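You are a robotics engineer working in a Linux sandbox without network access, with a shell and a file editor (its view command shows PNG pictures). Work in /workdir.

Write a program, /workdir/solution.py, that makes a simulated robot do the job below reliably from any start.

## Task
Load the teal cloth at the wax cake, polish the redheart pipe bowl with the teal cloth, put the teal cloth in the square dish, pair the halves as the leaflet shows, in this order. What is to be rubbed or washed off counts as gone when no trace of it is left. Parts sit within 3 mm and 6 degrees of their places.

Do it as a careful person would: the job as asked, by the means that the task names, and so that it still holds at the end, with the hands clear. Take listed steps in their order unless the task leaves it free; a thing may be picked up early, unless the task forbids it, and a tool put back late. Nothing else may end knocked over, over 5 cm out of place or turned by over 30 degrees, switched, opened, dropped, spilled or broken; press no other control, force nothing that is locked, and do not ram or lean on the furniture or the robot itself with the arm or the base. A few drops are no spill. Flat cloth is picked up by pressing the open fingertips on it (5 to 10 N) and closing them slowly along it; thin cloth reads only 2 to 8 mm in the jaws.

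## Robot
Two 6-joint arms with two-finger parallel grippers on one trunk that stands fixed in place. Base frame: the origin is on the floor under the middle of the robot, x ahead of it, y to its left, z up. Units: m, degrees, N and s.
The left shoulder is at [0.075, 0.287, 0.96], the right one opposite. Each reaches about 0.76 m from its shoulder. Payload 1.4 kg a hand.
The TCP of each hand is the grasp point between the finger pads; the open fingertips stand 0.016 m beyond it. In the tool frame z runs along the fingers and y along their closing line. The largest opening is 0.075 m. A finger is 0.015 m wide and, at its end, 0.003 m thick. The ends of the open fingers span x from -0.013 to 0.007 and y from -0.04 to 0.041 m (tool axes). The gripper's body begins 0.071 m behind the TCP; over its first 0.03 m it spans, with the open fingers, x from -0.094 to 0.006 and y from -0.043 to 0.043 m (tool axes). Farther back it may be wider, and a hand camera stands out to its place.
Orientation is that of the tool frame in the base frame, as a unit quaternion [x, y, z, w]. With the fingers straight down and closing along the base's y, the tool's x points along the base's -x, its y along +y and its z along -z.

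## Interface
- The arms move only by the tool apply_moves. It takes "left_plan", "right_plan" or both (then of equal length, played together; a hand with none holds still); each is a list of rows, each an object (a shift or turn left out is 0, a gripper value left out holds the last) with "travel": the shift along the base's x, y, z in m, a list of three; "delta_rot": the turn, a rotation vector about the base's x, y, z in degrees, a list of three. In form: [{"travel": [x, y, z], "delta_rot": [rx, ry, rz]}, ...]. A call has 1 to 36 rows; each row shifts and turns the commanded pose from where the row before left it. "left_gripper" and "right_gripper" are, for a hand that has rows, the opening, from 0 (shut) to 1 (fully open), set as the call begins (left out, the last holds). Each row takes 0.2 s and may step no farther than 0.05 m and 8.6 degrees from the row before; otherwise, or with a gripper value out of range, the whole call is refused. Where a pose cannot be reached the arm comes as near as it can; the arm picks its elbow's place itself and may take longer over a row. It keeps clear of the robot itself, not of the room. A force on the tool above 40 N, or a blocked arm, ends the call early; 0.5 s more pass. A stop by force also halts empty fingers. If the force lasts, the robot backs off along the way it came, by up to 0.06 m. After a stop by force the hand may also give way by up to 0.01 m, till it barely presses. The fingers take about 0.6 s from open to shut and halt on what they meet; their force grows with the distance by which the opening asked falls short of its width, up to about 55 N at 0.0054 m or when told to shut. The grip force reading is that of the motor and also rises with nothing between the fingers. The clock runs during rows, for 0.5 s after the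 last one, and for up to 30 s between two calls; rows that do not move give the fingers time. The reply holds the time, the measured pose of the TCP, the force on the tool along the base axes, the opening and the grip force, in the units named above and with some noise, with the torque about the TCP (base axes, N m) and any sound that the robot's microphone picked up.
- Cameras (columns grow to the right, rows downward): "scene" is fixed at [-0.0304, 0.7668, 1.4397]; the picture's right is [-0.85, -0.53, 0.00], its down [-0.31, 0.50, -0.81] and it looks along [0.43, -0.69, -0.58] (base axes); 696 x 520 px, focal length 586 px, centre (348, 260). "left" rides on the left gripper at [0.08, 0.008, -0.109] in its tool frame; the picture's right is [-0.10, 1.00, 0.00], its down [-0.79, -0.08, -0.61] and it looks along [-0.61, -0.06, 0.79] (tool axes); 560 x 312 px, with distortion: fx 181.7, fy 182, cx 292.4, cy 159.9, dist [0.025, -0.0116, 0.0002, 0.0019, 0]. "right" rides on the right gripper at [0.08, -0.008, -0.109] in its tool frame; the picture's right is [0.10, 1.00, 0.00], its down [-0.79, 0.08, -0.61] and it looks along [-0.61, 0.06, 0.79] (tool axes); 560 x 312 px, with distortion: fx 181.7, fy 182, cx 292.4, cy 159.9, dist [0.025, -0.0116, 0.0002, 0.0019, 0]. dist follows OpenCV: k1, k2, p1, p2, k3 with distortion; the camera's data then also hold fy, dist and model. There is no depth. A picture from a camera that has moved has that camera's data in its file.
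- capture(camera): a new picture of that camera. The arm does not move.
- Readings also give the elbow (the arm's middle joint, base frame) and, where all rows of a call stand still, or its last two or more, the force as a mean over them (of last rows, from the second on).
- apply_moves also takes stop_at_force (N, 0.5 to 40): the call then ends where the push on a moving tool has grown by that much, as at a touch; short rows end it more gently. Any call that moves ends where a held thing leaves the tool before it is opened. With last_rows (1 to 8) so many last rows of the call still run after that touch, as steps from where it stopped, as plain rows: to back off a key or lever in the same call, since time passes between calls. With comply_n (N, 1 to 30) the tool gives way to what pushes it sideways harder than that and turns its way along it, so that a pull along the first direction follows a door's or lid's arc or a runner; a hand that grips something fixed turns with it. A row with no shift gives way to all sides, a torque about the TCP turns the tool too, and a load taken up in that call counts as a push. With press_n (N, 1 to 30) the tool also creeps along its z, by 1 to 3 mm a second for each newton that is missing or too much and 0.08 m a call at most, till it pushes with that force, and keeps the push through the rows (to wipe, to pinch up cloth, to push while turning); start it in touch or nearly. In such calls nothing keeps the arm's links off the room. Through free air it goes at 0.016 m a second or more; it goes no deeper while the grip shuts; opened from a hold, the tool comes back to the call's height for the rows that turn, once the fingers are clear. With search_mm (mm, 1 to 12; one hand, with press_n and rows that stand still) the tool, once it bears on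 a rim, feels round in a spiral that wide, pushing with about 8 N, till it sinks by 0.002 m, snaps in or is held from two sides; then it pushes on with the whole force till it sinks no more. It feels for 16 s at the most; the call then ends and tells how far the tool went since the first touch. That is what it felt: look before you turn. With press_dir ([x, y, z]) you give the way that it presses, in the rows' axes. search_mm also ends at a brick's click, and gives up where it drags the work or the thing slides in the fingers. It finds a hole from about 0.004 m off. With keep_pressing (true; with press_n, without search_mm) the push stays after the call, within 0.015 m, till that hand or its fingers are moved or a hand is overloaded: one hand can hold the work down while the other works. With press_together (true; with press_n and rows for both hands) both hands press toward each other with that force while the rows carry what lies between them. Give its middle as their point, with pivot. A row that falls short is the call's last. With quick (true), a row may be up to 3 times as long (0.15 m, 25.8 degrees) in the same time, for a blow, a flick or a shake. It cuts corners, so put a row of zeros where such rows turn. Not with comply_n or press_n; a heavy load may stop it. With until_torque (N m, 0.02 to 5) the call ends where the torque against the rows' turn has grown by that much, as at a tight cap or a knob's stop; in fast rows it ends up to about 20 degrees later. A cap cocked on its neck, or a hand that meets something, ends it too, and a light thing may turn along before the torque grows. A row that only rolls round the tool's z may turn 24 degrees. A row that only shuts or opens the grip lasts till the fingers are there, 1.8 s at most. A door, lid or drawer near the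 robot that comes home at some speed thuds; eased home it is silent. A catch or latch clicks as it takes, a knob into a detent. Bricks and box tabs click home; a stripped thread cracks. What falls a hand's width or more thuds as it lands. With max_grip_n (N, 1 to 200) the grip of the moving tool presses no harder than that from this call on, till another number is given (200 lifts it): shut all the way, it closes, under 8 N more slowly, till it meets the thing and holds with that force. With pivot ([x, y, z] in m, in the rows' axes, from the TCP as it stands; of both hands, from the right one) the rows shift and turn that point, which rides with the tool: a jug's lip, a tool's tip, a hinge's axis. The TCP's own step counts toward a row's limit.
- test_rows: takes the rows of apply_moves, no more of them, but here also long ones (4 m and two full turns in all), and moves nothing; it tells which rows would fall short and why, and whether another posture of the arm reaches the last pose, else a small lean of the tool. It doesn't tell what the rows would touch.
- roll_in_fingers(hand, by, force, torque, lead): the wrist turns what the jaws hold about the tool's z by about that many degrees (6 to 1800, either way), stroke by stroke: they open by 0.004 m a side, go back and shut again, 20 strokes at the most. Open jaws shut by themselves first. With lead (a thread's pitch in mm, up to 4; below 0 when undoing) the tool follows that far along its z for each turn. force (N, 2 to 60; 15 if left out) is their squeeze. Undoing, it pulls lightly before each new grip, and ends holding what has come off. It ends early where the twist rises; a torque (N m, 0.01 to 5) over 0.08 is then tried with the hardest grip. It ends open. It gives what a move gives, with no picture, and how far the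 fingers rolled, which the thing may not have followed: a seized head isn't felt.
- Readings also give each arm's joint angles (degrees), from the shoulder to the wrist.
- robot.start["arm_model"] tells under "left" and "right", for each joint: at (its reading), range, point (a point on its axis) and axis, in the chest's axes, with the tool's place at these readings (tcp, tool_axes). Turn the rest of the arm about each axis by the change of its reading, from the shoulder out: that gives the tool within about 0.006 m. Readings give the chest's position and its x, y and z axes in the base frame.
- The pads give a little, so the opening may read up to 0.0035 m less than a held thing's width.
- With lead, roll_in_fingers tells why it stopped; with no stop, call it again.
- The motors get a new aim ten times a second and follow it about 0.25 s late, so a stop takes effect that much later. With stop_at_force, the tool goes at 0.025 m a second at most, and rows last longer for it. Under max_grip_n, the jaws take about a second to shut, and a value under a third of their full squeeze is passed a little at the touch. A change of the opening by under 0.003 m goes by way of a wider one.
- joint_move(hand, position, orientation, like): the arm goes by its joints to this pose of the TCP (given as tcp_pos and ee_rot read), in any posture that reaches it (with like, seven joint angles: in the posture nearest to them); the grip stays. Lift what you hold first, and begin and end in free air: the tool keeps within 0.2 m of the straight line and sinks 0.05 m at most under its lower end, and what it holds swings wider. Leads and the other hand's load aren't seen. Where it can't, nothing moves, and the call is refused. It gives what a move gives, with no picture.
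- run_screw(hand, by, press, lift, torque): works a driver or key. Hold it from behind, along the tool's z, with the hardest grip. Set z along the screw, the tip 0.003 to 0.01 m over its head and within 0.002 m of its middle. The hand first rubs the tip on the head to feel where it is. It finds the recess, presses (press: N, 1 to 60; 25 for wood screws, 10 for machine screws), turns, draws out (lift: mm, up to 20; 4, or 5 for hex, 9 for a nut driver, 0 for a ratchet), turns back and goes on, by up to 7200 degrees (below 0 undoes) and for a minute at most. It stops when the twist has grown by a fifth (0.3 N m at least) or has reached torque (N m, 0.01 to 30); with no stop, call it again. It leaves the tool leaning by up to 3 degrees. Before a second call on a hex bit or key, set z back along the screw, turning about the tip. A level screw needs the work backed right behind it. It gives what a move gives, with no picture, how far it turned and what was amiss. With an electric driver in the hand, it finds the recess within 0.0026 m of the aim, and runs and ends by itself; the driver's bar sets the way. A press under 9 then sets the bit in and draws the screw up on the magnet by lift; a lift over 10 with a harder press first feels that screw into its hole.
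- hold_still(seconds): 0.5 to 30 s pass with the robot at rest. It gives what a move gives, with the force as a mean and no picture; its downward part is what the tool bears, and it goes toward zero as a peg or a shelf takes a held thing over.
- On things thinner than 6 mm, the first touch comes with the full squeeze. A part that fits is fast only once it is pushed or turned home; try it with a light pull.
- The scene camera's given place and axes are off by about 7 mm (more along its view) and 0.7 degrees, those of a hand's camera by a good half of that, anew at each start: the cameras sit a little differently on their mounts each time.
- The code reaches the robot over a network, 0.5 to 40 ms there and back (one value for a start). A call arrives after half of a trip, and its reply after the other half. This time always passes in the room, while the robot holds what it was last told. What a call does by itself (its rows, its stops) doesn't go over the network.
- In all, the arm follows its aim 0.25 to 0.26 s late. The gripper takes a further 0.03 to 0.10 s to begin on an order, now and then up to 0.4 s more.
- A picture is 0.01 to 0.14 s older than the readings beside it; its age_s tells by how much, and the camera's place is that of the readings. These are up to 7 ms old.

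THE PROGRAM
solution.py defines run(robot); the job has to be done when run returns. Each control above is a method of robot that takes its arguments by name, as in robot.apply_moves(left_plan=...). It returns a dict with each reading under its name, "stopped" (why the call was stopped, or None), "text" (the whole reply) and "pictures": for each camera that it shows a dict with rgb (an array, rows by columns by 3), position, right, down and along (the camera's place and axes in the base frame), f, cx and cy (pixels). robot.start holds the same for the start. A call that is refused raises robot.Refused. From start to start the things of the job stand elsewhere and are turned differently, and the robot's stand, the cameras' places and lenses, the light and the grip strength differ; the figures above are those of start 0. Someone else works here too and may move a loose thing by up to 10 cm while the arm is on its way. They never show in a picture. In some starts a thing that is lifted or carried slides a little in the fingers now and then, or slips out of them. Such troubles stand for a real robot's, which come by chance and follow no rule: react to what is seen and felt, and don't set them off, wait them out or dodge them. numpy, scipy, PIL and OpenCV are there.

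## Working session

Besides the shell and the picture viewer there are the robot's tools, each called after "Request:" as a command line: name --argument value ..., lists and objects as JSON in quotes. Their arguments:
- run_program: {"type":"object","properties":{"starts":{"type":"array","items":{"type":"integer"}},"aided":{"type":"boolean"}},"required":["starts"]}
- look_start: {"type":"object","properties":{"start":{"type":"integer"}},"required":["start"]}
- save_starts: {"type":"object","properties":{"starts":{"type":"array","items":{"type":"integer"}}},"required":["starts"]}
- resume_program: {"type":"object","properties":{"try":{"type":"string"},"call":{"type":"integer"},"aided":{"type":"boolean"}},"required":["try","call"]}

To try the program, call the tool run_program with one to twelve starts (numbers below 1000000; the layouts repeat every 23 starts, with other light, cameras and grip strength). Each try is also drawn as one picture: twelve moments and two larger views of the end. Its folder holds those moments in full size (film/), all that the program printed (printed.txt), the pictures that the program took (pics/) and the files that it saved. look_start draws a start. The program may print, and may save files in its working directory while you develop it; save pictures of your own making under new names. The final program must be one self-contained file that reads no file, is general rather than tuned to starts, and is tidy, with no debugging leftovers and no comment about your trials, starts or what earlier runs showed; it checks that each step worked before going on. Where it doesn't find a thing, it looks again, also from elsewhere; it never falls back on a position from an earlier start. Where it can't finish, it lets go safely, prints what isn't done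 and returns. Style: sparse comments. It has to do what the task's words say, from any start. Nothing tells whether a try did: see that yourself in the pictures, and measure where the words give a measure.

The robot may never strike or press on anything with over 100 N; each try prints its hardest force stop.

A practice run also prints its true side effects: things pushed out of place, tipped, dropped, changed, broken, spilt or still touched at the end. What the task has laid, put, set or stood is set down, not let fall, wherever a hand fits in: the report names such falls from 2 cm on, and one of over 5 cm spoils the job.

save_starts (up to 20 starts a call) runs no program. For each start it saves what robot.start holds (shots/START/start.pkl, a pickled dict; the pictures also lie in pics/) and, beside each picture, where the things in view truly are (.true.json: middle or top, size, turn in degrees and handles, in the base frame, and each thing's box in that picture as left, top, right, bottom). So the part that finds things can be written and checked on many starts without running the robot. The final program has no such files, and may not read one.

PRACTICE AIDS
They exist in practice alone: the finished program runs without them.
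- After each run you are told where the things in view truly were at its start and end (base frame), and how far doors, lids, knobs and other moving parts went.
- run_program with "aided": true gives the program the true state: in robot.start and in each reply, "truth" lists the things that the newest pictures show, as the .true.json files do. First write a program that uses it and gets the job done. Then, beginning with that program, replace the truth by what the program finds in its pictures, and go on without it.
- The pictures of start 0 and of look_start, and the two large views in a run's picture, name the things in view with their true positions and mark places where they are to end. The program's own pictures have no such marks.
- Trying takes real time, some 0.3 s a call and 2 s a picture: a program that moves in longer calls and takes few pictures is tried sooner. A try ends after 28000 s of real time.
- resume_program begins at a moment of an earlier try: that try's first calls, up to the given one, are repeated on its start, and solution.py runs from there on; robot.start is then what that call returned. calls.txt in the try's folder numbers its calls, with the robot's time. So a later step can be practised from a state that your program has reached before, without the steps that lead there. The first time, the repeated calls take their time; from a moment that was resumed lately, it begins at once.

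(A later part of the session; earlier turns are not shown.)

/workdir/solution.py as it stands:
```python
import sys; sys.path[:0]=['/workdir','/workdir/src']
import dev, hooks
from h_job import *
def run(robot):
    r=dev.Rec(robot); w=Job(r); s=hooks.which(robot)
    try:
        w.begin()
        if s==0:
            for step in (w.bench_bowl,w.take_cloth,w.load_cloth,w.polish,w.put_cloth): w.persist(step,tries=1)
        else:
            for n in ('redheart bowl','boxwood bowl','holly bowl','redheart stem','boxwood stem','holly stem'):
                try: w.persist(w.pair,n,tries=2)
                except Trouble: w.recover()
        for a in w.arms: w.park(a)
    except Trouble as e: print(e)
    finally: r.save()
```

View /workdir/v/a.jpg

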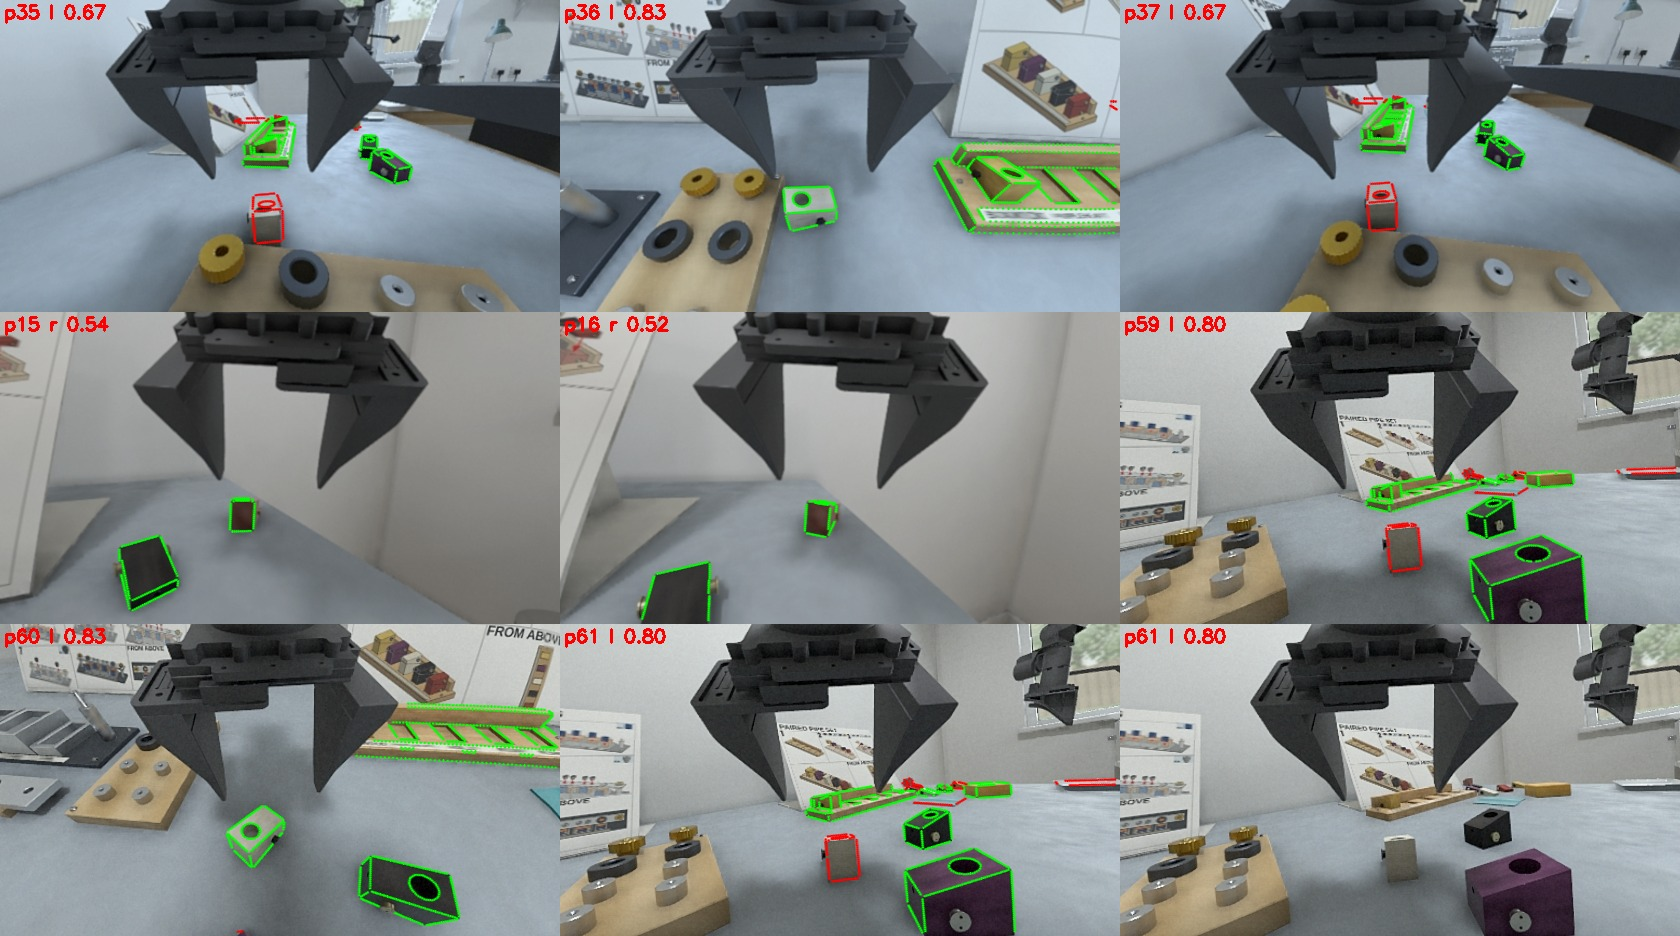

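```bash
cd /workdir && wc -l src/*.py solution.py && cat src/a_kin.py src/b_shapes.py
```

```text
  152 src/a_kin.py
  149 src/b_shapes.py
  230 src/c_view.py
  266 src/d_arms.py
  390 src/e_world.py
  136 src/f_plan.py
  288 src/g_hands.py
  173 src/h_job.py
   30 src/hooks.py
   16 solution.py
 1830 total
from collections import namedtuple

import numpy as np
import cv2
from scipy import ndimage
from scipy.linalg import block_diag
from scipy.spatial import ConvexHull, cKDTree
from scipy.spatial.transform import Rotation

from hooks import trace, snap, true  # dev

TABLE = 0.74
SIDE = {'left': 1, 'right': -1}
FLIP = np.diag([-1., 1., -1.])
UPPER, FORE, FORE_BEND = 0.264, np.hypot(0.245, 0.06), np.degrees(np.arctan2(0.06, 0.245))
WRIST_LINK, WRIST_TO_TCP = 0.074, np.array([0.044, 0., 0.1663])
# Joints: azimuth, shoulder, elbow, wrist pitch, wrist yaw, roll; signed alike for both arms.
Q_LOW = np.array([-140., -80., 24., -84., -80., -113.])
Q_HIGH = np.array([140., 112., 168., 84., 80., 113.])


def axis_turn(k, deg):
    a = np.radians(np.asarray(deg, float))
    i, j = (k + 1) % 3, (k + 2) % 3
    R = np.zeros(a.shape + (3, 3))
    R[..., k, k] = 1
    R[..., i, i] = R[..., j, j] = np.cos(a)
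    R[..., j, i], R[..., i, j] = np.sin(a), -np.sin(a)
    return R


def rx(deg):
    return axis_turn(0, deg)


def ry(deg):
    return axis_turn(1, deg)


def rz(deg):
    return axis_turn(2, deg)


def pose(R=np.eye(3), p=(0, 0, 0)):
    R, p = np.asarray(R, float), np.asarray(p, float)
    T = np.zeros(np.broadcast_shapes(R.shape[:-2], p.shape[:-1]) + (4, 4))
    T[..., :3, :3], T[..., :3, 3], T[..., 3, 3] = R, p, 1
    return T


def shift(x=0., y=0., z=0.):
    return pose(p=(x, y, z))


def inv(T):
    return np.linalg.inv(T)


def apply(T, P):
    return np.asarray(P, float) @ np.swapaxes(T[..., :3, :3], -1, -2) + (T[..., None, :3, 3] if T.ndim > 2 else T[:3, 3])


def rotvec(R):
    return Rotation.from_matrix(R[..., :3, :3]).as_rotvec(degrees=True)


def turn(v):
    return Rotation.from_rotvec(v, degrees=True).as_matrix()


def yaw_of(T):
    return np.degrees(np.arctan2(T[..., 1, 0], T[..., 0, 0]))


def wrap(deg):
    return (deg + 180) % 360 - 180


def norm(v, axis=-1):
    return np.linalg.norm(v, axis=axis)


def aim(azimuth, tilt):
    """Fingers down, leaning forward by tilt toward the azimuth, closing level."""
    return rz(azimuth) @ ry(-np.asarray(tilt, float)) @ FLIP


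def blend(A, B, s):
    s = np.asarray(s, float)[..., None]
    return pose(turn(s * rotvec(B[:3, :3] @ A[:3, :3].T)) @ A[:3, :3], A[:3, 3] + s * (B[:3, 3] - A[:3, 3]))


def between(A, B):
    """Shift and turn (degrees) that take pose A to pose B, in base axes."""
    turned = B[..., :3, :3] @ np.swapaxes(A[..., :3, :3], -1, -2)
    return np.concatenate([B[..., :3, 3] - A[..., :3, 3], rotvec(turned)], -1)


def nudged(T, d):
    return pose(turn(d[..., 3:]) @ T[..., :3, :3], T[..., :3, 3] + d[..., :3])


def spread(mm, deg):
    return np.diag(np.r_[np.broadcast_to(mm, 3) / 1000, np.broadcast_to(deg, 3)] ** 2)


def on_table(x, y, yaw=0.):
    return pose(rz(yaw), np.stack(np.broadcast_arrays(x, y, TABLE), -1))


def ramp(x, zero, one):
    return np.clip((x - zero) / (one - zero), 0, 1)


def chain(side, q):
    """Tool pose and the points shoulder, elbow, wrist pitch, wrist centre."""
    q = np.asarray(q, float)
    A = rz(q[..., 0])
    shoulder = np.array([0.06, 0.3 * side, 0.96]) + 0.02 * A[..., 0]
    elbow = shoulder + UPPER * (A @ ry(q[..., 1]))[..., 2]
    wrist = elbow + FORE * (A @ ry(q[..., 1] + q[..., 2] - FORE_BEND))[..., 2]
    B = A @ ry(q[..., 1] + q[..., 2] + q[..., 3] - 180)
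    centre = wrist - WRIST_LINK * B[..., 2]
    R = B @ rx(q[..., 4]) @ rz(q[..., 5]) @ FLIP
    return pose(R, centre + R @ WRIST_TO_TCP), (shoulder, elbow, wrist, centre)


def fk(side, q):
    return chain(side, q)[0]


def ik(side, T):
    """Joint angles for tool poses; NaN where the arm is too short."""
    R = T[..., :3, :3]
    c = T[..., :3, 3] - R @ WRIST_TO_TCP - np.array([0.06, 0.3 * side, 0.96])
    azimuth = np.degrees(np.arctan2(c[..., 1], c[..., 0]))
    M = rz(-azimuth) @ R @ FLIP
    pitch = np.arctan2(M[..., 0, 2], M[..., 2, 2])
    yaw = -np.degrees(np.arcsin(np.clip(M[..., 1, 2], -1, 1)))
    roll = np.degrees(np.arctan2(M[..., 1, 0], M[..., 1, 1]))
    out = np.hypot(c[..., 0], c[..., 1]) - 0.02 + WRIST_LINK * np.sin(pitch)
    up = c[..., 2] + WRIST_LINK * np.cos(pitch)
    with np.errstate(invalid='ignore'):
        bend = np.arccos((out ** 2 + up ** 2 - UPPER ** 2 - FORE ** 2) / (2 * UPPER * FORE))
    lean = np.degrees(np.arctan2(out, up) - np.arctan2(FORE * np.sin(bend), UPPER + FORE * np.cos(bend)))
    elbow = np.degrees(bend) + FORE_BEND
    return np.stack([azimuth, lean, elbow, np.degrees(pitch) + 180 - lean - elbow, yaw, roll], -1)


def joint_room(q):
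    """Degrees left to the nearest joint limit; negative where out of reach."""
    return np.nan_to_num(np.minimum(q - Q_LOW, Q_HIGH - q).min(-1), nan=-99.)
from a_kin import *


class Solid:
    """A convex body with its face planes and its edges."""

    def __init__(self, points):
        points = np.asarray(points, float)
        hull = ConvexHull(points)
        self.points = points[hull.vertices]
        self.planes = hull.equations[np.unique(hull.equations.round(5) + 0., axis=0, return_index=True)[1]]
        on = np.abs(self.points @ self.planes[:, :3].T + self.planes[:, 3]) < 1e-6
        self.edges = []
        for i in range(len(on)):
            for j in range(i):
                faces = np.flatnonzero(on[i] & on[j])
                if len(faces) == 2:
                    self.edges.append([self.points[i], self.points[j], *self.planes[faces, :3]])

    def distance(self, P):
        return (P @ self.planes[:, :3].T + self.planes[:, 3]).max(-1)

    def hides(self, eye, P, grow=0.):
        """Whether the body lies between the eye and the points."""
        a = self.planes[:, :3] @ eye + self.planes[:, 3] - grow
        b = P @ self.planes[:, :3].T + self.planes[:, 3] - grow
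        with np.errstate(divide='ignore', invalid='ignore'):
            t = a / (a - b)
        enter = np.where(a > 0, np.where(b > 0, 2, t), 0).max(-1)
        leave = np.where((a <= 0) & (b > 0), t, 1).min(-1)
        return enter < leave


def box(x, y, z):
    return Solid([(a, b, c) for a in x for b in y for c in z])


def outline(points, normal):
    return [[a, b, normal, normal] for a, b in zip(points, np.roll(points, -1, 0))]


def rectangle(x, y, z):
    return np.array([(x[0], y[0], z), (x[1], y[0], z), (x[1], y[1], z), (x[0], y[1], z)])


class Shape:
    """Solids, further edges to look for, and lumps that only hide things or get in the way."""

    def __init__(self, solids, marks=(), lumps=()):
        self.solids, self.lumps = list(solids), list(lumps)
        self.edges = np.array([e for s in solids for e in s.edges] + list(marks), float)
        self.is_mark = np.arange(len(self.edges)) >= len(self.edges) - len(marks)
        self.points = np.vstack([s.points for s in solids] or self.edges[:, 0])
        self.middle = self.points.mean(0)
        groups = [s.points for s in solids] if len(solids) > 1 else [np.vstack([self.points] + [s.points for s in lumps])]
        self.boxes = [(shift(*(P.max(0) + P.min(0)) / 2), np.ptp(P, axis=0) / 2) for P in groups]
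        mix = np.random.default_rng(0).dirichlet(np.full(len(self.points), 0.3), 40)
        self.probes = self.middle + 0.85 * (np.vstack([self.points, mix @ self.points]) - self.middle)


UP = np.array([0., 0., 1.])
LENGTH, WIDTH, SLOPE = 0.0447, 0.0258, 15.3
SEAT = pose(ry(SLOPE), (0, 0, 0.0286))
STUD = {'bowl': np.array([0.0074, 0., 0.0112]), 'stem': np.array([0.0087, 0., 0.0093])}
STUD_RADIUS = 0.0044


def ring(radius, count):
    return radius * rz(np.arange(count) * 360 / count)[..., 0]


def half_block(kind):
    """Bowl and stem are a block cut on a slope. Each rests on its z = 0, with its studs toward +x."""
    level = 0. if kind == 'bowl' else 0.0434
    corners = [(x * LENGTH / 2, y * WIDTH / 2, z) for x in (-1, 1) for y in (-1, 1)
               for z in (level, SEAT[2, 3] - x * LENGTH / 2 * np.tan(np.radians(SLOPE)))]
    disc = STUD[kind] + ring(STUD_RADIUS, 8)[:, [0, 2, 1]]
    studs = [Solid(np.vstack([disc + (0, y * 0.0131, 0), disc + (0, y * 0.0172, 0)])) for y in (-1, 1)]
    if kind == 'stem':
        return Shape([Solid(apply(inv(SEAT), corners))], (), studs)
    hole = apply(SEAT, ring(0.0077, 12) * (1.037, 1, 1) + (-0.0078, 0, 0))
    return Shape([Solid(corners)], outline(hole, SEAT[:3, 2]), studs)


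RACK_TOP, POCKET_DEPTH = 0.015, 0.005
WOODS = {'boxwood': 'wood', 'purpleheart': 'purple', 'holly': 'pale', 'ebony': 'dark', 'redheart': 'red'}
POCKETS = {wood: shift(0, (2 - k) * 0.0619, RACK_TOP - POCKET_DEPTH) for k, wood in enumerate(WOODS)}


def rack_shape():
    marks = outline(rectangle((-0.0437, -0.03), (-0.1553, 0.1553), RACK_TOP), UP)
    for T in POCKETS.values():
        rim = outline(apply(T, rectangle((-0.0235, 0.0235), (-0.0141, 0.0141), POCKET_DEPTH)), UP)
        marks += [rim[0], rim[2], rim[3]]
    shape = Shape([box((-0.0477, 0.0364), (-0.1649, 0.1649), (0, RACK_TOP)),
                   box((0.0239, 0.0365), (-0.1495, 0.1495), (RACK_TOP, 0.0397))], marks)
    along = np.linspace(-1, 1, 21)
    shape.probes = np.array([(x, y * 0.147, z) for y in along for x, z in
                             ((-0.0477, 0.005), (-0.022, 0.015), (0., 0.015), (0.024, 0.022), (0.024, 0.036))])
    shape.around = np.array([(x, y * 0.15, z) for y in along for x, z in ((-0.057, 0), (-0.037, 0.015), (0.036, 0.048))]
                            + [(x, y, 0.005) for x in np.linspace(-0.045, 0.02, 6) for y in (-0.19, -0.176, 0.176, 0.19)])
    return shape


def dish_shape():
    x, y, c = 0.0625, 0.0525, 0.014
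    rim = [[np.array(a) * (s, s, 1), np.array(b) * (s, s, 1), UP, UP] for s in (1, -1)
           for a, b in (((c - x, y, 0.016), (x - c, y, 0.016)), ((x, c - y, 0.016), (x, y - c, 0.016)))]
    return Shape([], rim, [box((-x, x), (-y, y), (0, 0.016))])


SHAPES = {'bowl': half_block('bowl'), 'stem': half_block('stem'), 'rack': rack_shape(), 'dish': dish_shape(),
          'wax': Shape([box((-0.0245, 0.0245), (-0.037, 0.037), (0, 0.0295))]),
          'cloth': Shape([], outline(rectangle((-0.0425, 0.0425), (-0.05, 0.05), 0.003), UP), [box((-0.0425, 0.0425), (-0.05, 0.05), (0, 0.005))])}

FINGER_NEAR = np.array([(0.006, 0.00265, 0.0147), (0.006, 0.0049, 0.), (0.006, 0.0084, -0.015), (0.006, 0.0218, -0.046)])
FINGER_FAR = np.array([(-0.003, 0, 0.016), (-0.0155, 0, 0.005), (-0.0298, 0.0008, -0.012), (-0.046, 0.002, -0.03)])
TIP = np.array([0.0015, 0., 0.016])


def hand_outline(gap, side):
    """The open gripper's outline in its own camera: the ends of each edge and the way out of it."""
    ahead = (0.6, 0, 0.8)
    edges = [(a, b, (0, 1, 0)) for a, b in zip(FINGER_NEAR, FINGER_NEAR[1:])]
    edges += [(a, b, (0, -1, 0)) for a, b in zip(FINGER_FAR, FINGER_FAR[1:])]
    edges += [((0.006, 0, 0.0147), (0.006, 0.0018, 0.0147), ahead)]
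    edges = np.array(edges) + np.array([1, 1, 0])[:, None] * (0, gap / 2, 0)
    across = [((0.006, gap / 2 - 0.019, -0.0632), (0.006, gap / 2 - 0.033, -0.0632), ahead),
              ((0.006, -0.002, -0.0734), (0.006, -0.012, -0.0734), ahead)]
    return np.concatenate([edges, edges * (1, -1, 1), np.array(across) * (1, side, 1)])


def hand_pieces(gap):
    """Corners of convex pieces that together cover the gripper."""
    root = [(x, y, z) for x, z in ((0.007, -0.056), (0.007, -0.076), (-0.09, -0.076)) for y in (0.002, 0.0265)]
    pad = FINGER_NEAR * (1, 0, 1)
    finger = [np.vstack([FINGER_NEAR[:3], pad[:3], FINGER_FAR[:3]]), np.vstack([FINGER_NEAR[2:], pad[2:], FINGER_FAR[2:], root])]
    pieces = [(piece + (0, gap / 2, 0)) * (1, s, 1) for piece in finger for s in (1, -1)]
    return pieces + [np.array([(x, y, z) for x in (-0.094, 0.007) for y in (-0.056, 0.056) for z in (-0.0625, -0.1, -0.14)])]


def hand_balls(gap, side):
    """Balls (x, y, z, radius) that stand for the hand in clearance checks; the camera comes last."""
    finger = np.array([(5, 14, 1.5), (-4, 14, 1.5), (4, 4, 2.3), (-12, 4, 2.3), (2, -12, 4), (-12, -12, 4), (-25, -12, 4),
                       (-2, -32, 8), (-21, -32, 8), (-40, -32, 8), (-6, -55, 13), (-30, -55, 13), (-55, -55, 13), (-80, -62, 13)]) / 1000
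    balls = [(x, s * (gap / 2 + r), z, r) for x, z, r in finger for s in (1, -1)]
    balls += [(x, y, -0.092, 0.025) for x in (-0.018, -0.07) for y in (-0.028, 0.028)]
    balls += [(-0.044, 0, -0.14, 0.04), (0.015, 0, -0.125, 0.012), (0.048, 0, -0.117, 0.012), (0.08, side * 0.008, -0.109, 0.017)]
    return np.array(balls)
```

```bash
cd /workdir && cat src/c_view.py
```

```text
from b_shapes import *


class View:
    """One picture with its camera model. T is the camera's pose in the base frame."""

    def __init__(self, picture):
        self.rgb = np.ascontiguousarray(picture['rgb'], np.float32)
        u, _, vt = np.linalg.svd(np.column_stack([picture['right'], picture['down'], picture['along']]))
        self.T = pose(u @ vt, picture['position'])
        self.f = np.array([picture['f'], picture.get('fy', picture['f'])])
        self.c = np.array([picture['cx'], picture['cy']]) - 0.5
        self.dist = np.asarray(picture.get('dist', np.zeros(5)), float)
        self.size = np.array(self.rgb.shape[1::-1])
        self.hidden = np.zeros(self.rgb.shape[:2], bool)

    def pixels(self, P):
        """Pixels of points given in the camera's frame."""
        k1, k2, p1, p2, _ = self.dist
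        depth = np.maximum(P[..., 2], 1e-3)
        x, y = np.clip(P[..., 0] / depth, -2.2, 2.2), np.clip(P[..., 1] / depth, -2.2, 2.2)
        r2 = np.minimum(x * x + y * y, 3.6)
        k = 1 + k1 * r2 + k2 * r2 * r2
        return np.stack([x * k + 2 * p1 * x * y + p2 * (r2 + 2 * x * x),
                         y * k + p1 * (r2 + 2 * y * y) + 2 * p2 * x * y], -1) * self.f + self.c

    def project(self, P):
        return self.pixels(apply(inv(self.T), P))

    def rays(self, uv):
        uv = np.asarray(uv, float)
        P = np.concatenate([(uv - self.c) / self.f, np.ones(uv.shape[:-1] + (1,))], -1)
        for _ in range(5):
            P[..., :2] += (uv - self.pixels(P)) / self.f
        return P

    def on_level(self, uv, z):
        d = self.rays(uv) @ self.T[:3, :3].T
        return self.T[:3, 3] + d * (z - self.T[2, 3]) / np.minimum(d[..., 2:], -1e-3)

    def shows(self, uv, border=3, unhidden=True):
        inside = ((uv > border) & (uv < self.size - 1 - border)).all(-1)
        u, v = np.moveaxis(np.clip(np.rint(uv), 0, self.size - 1).astype(int), -1, 0)
        return inside & ~(self.hidden[v, u] & unhidden)

    def sample(self, image, uv):
        flat = uv.reshape(len(uv), -1, 2).astype(np.float32)
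        out = cv2.remap(image, flat, None, cv2.INTER_CUBIC, borderMode=cv2.BORDER_REPLICATE)
        return out.reshape(uv.shape[:-1] + image.shape[2:])

    def depth(self, P):
        return (P - self.T[:3, 3]) @ self.T[:3, 2]

    def cover(self, pieces, grow=0):
        """The pixels that convex pieces, given by their corners, cover."""
        mask = np.zeros(self.hidden.shape, np.uint8)
        for P in pieces:
            if self.depth(P).max() > 0.02:
                hull = cv2.convexHull(np.rint(self.project(P) * 16).astype(np.int32))
                cv2.fillConvexPoly(mask, hull, 1, cv2.LINE_8, 4)
        return cv2.dilate(mask, cv2.getStructuringElement(cv2.MORPH_ELLIPSE, (2 * grow + 1,) * 2)) > 0

    def read_colours(self):
        """How much each pixel looks like each material, judged against the table's own colour."""
        log = np.log(cv2.GaussianBlur(self.rgb, (0, 0), 0.6) + 6)
        tint = np.dstack([log[..., 0] - log[..., 1], log[..., 2] - log[..., 1], log.mean(2)])
        uv = np.stack(np.meshgrid(np.arange(2, self.size[0], 5), np.arange(2, self.size[1], 5)), -1).reshape(-1, 2)
        x, y, _ = self.on_level(uv, TABLE).T
        samples = tint[uv[:, 1], uv[:, 0]]
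        plain = self.shows(uv) & (norm(samples[:, :2]) < 0.3) & (samples[:, 2] > 4.1)
        near = plain & (x > 0.22) & (x < 0.7) & (y > -0.35) & (y < 0.5)
        samples = samples[near if near.sum() > 200 else plain if plain.any() else slice(None)]
        blueness = samples[:, 1] - samples[:, 0]
        self.tint = tint - np.median(samples[blueness >= np.median(blueness)], 0).astype(np.float32)
        a, b, light = np.moveaxis(self.tint, -1, 0)
        hue, vivid = np.degrees(np.arctan2(b, a)), np.hypot(a, b)

        def hued(middle, width, least):
            return ramp(np.abs(wrap(hue - middle)), width + 8, width) * ramp(vivid, 0.55 * least, least)

        self.maps = {
            'table': ramp(vivid, 0.13, 0.07) * ramp(light, -1.1, -0.8),
            'wood': hued(-64, 14, 0.4),
            'pale': ramp(vivid, 0.36, 0.26) * ramp(0.55 * a - 0.83 * b, 0.05, 0.11) * ramp(light, -0.85, -0.6),
            'dark': ramp(light, -0.75, -1.15) * ramp(vivid, 0.45, 0.3),
            'purple': hued(34, 22, 0.33),
            'red': hued(-18, 16, 0.36),
            'teal': hued(180, 30, 0.4)}


class Body:
    """A shape at a pose, with the covariance of that pose and how well the last fit bore it out."""

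    def __init__(self, shape, T, cov=None, material=None):
        self.shape, self.T, self.material = shape, T, material
        self.cov = spread(0.01, 0.01) if cov is None else cov
        self.seen, self.support, self.merit, self.trust = 0, 0., 0., 0.

    def moved(self, T=None, cov=None):
        return Body(self.shape, self.T if T is None else T, self.cov if cov is None else cov, self.material)

    @property
    def middle(self):
        return apply(self.T, self.shape.middle)

    def pieces(self):
        return [apply(self.T, s.points) for s in self.shape.solids + self.shape.lumps]


def edge_points(view, body, blockers=()):
    """Visible points along a body's edges, with their pixels, their normals and the edge of each."""
    shape, T = body.shape, inv(view.T) @ body.T
    eye = inv(T)[:3, 3]
    A, B, n1, n2 = np.moveaxis(shape.edges, 1, 0)
    front1, front2 = ((eye - A) * n1).sum(1) > 0, ((eye - A) * n2).sum(1) > 0
    length = norm(view.pixels(apply(T, A)) - view.pixels(apply(T, B)))
    trim = np.where(shape.is_mark & (length < 9), 0, 1.5)
    count = np.where(front1 | front2, np.clip(np.rint((length - 2 * trim) / 2), 1, 60), 0).astype(int)
    edge = np.repeat(np.arange(len(A)), count)
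    s = (np.arange(len(edge)) - np.repeat(np.cumsum(count) - count, count) + 0.5) / count[edge]
    s = 0.5 + (s - 0.5) * np.maximum(1 - 2 * trim / np.maximum(length, 1e-3), 0)[edge]
    X = A[edge] + s[:, None] * (B - A)[edge]
    P = apply(T, X)
    uv = view.pixels(P)
    along = view.pixels(apply(T, X + 1e-3 * (B - A)[edge])) - uv
    along /= norm(along)[:, None] + 1e-12
    keep = view.shows(uv) & (P[:, 2] > 0.02)
    for solid in shape.lumps:
        keep &= ~solid.hides(eye, X)
    for solid in shape.solids if len(shape.solids) > 1 else ():
        keep &= ~solid.hides(eye, X, -2e-4)
    for other in blockers:
        if other is not body:
            back = inv(other.T) @ body.T
            for solid in other.shape.solids + other.shape.lumps:
                keep &= ~solid.hides(apply(back, eye), apply(back, X), -2e-4)
    rim = (front1 != front2)[edge]
    X, uv, along, edge, rim = X[keep], uv[keep], along[keep], edge[keep], rim[keep]
    i, j = cKDTree(uv).query_pairs(2.4, output_type='ndarray').T
    clash = (edge[i] != edge[j]) & (np.abs((along[i] * along[j]).sum(1)) > 0.93)
    keep = ~np.isin(np.arange(len(uv)), np.r_[i[clash], j[clash]]) | rim | (trim == 0)[edge]
    return X[keep], uv[keep], np.column_stack([-along[:, 1], along[:, 0]])[keep], edge[keep]


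def find_steps(view, uv, normal, edge, reach):
    """Offset along each normal to the colour step nearby, and that step's strength."""
    t = np.arange(-np.ceil(reach) - 3, np.ceil(reach) + 3.01, 0.5)
    along = np.column_stack([normal[:, 1], -normal[:, 0]])
    grid = uv[:, None, None] + t[:, None, None] * normal[:, None, None] + np.array([-0.6, 0.6])[:, None] * along[:, None, None]
    profile = view.sample(view.rgb, grid).mean(2)
    index = np.arange(len(uv))
    for step in (-1, 1):
        mate = np.clip(index + step, 0, len(uv) - 1)
        profile = 0.7 * profile + 0.3 * profile[np.where(edge[mate] == edge, mate, index)]
    g = norm(ndimage.gaussian_filter1d(profile, 1.3, axis=1, order=1, mode='nearest')) * 2
    contrast = g * 10 / np.sqrt(profile.mean(2).clip(0) + 15)
    peak = np.zeros(g.shape, bool)
    peak[:, 1:-1] = (g[:, 1:-1] >= g[:, :-2]) & (g[:, 1:-1] > g[:, 2:])
    score = np.where(peak & (np.abs(t) <= reach), contrast / (contrast + 12) * np.exp(-0.5 * (t / reach) ** 2), 0)
    k = np.clip(score.argmax(1), 1, len(t) - 2)
    a, b, c = g[index, k - 1], g[index, k], g[index, k + 1]
    offset = t[k] + 0.25 * np.clip((c - a) / np.maximum(2 * b - a - c, 1e-6), -1, 1)
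    return offset, np.where(score.max(1) > 0, contrast[index, k], 0)


def match(view, body, blockers, reach):
    X, uv, normal, edge = edge_points(view, body, blockers)
    if len(X) < 3:
        return X[:0], uv[:0], normal[:0], edge[:0], np.zeros(0)
    offset, strength = find_steps(view, uv, normal, edge, reach)
    return X, uv + offset[:, None] * normal, normal, edge, strength ** 2 / (strength ** 2 + 36)


def pulls(view, body, X, target, normal):
    """Pixel misses along the normals, and how they change as the points move."""
    P = apply(body.T, X)
    uv = view.project(P + 1e-5 * np.eye(4, 3, -1)[:, None])
    return P, ((target - uv[0]) * normal).sum(1), ((uv[1:] - uv[0]) * normal).sum(2).T * 1e5


def lever(P, g, T):
    return np.hstack([g, np.radians(np.cross(P - T[:3, 3], g))])


def fit(view, bodies, sway=None, blockers=(), reaches=(4, 2.5, 2), expected=()):
    """Moves the bodies, and the camera within its covariance sway, until their edges lie on the picture's."""
    camera = Body(None, view.T, sway)
    movers = [camera] + list(bodies)
    first = list(expected) + [m.T for m in movers[len(expected):]]
    prior = block_diag(*[inv(m.cov) for m in movers])
    for reach in reaches:
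        found = [match(view, b, blockers, reach) for b in bodies]
        for scale in (reach * 0.7, reach * 0.5, reach * 0.4):
            H = prior.copy()
            drive = prior @ np.concatenate([between(m.T, T) for m, T in zip(movers, first)])
            for k, (body, (X, target, normal, edge, trust)) in enumerate(zip(bodies, found), 1):
                body.seen, body.support = len(X), 0.
                if len(X):
                    P, miss, g = pulls(view, body, X, target, normal)
                    w = trust / (1 + (miss / scale) ** 2) ** 2
                    body.support = (trust / (1 + (miss / 0.9) ** 4)).mean()
                    w /= 0.4 ** 2 + np.bincount(edge, w)[edge] * 0.15 ** 2
                    J = np.hstack([-lever(P, g, view.T), lever(P, g, body.T)])
                    at = np.r_[0:6, 6 * k:6 * k + 6]
                    H[np.ix_(at, at)] += J.T @ (J * w[:, None])
                    drive[at] += J.T @ (w * miss)
            cov = inv(H)
            for m, d in zip(movers, (cov @ drive).reshape(-1, 6)):
                m.T = nudged(m.T, d)
            view.T = camera.T
    for k, m in enumerate(movers):
        m.cov = cov[6 * k:6 * k + 6, 6 * k:6 * k + 6]
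    return camera.cov


def home_in(view, probes, cov, seed=0):
    """Moves the camera, within its covariance, until points with weights lie on the images given with them."""
    rng = np.random.default_rng(seed)
    images = [np.where(view.hidden, 0.4, image).astype(np.float32) for image, _, _ in probes]
    P, weight = np.vstack([p[1] for p in probes]), np.concatenate([p[2] for p in probes])
    layer = np.concatenate([np.full(len(p[1]), k) for k, p in enumerate(probes)])
    mean, scatter, stiffness = np.zeros(6), cov, inv(cov)
    for step, blur in enumerate((4, 3, 2.5, 2, 1.5, 1.5, 1, 1, 1, 1)):
        stack = np.pad([cv2.GaussianBlur(i, (0, 0), blur) for i in images], ((0, 0), (1, 1), (1, 1)), constant_values=0.4)
        d = rng.multivariate_normal(mean, scatter, 1500 if step < 2 else 400)
        uv = np.clip(np.rint(view.pixels(apply(inv(nudged(view.T, d)), P))) + 1, 0, view.size + 1).astype(int)
        score = stack[layer, uv[..., 1], uv[..., 0]] @ weight / np.abs(weight).sum() - 0.0015 * (d @ stiffness * d).sum(1)
        best = d[np.argsort(-score)[:35]]
        mean, scatter = best.mean(0), 1.3 * np.cov(best.T) + 0.15 * scatter
    view.T = nudged(view.T, mean)
```

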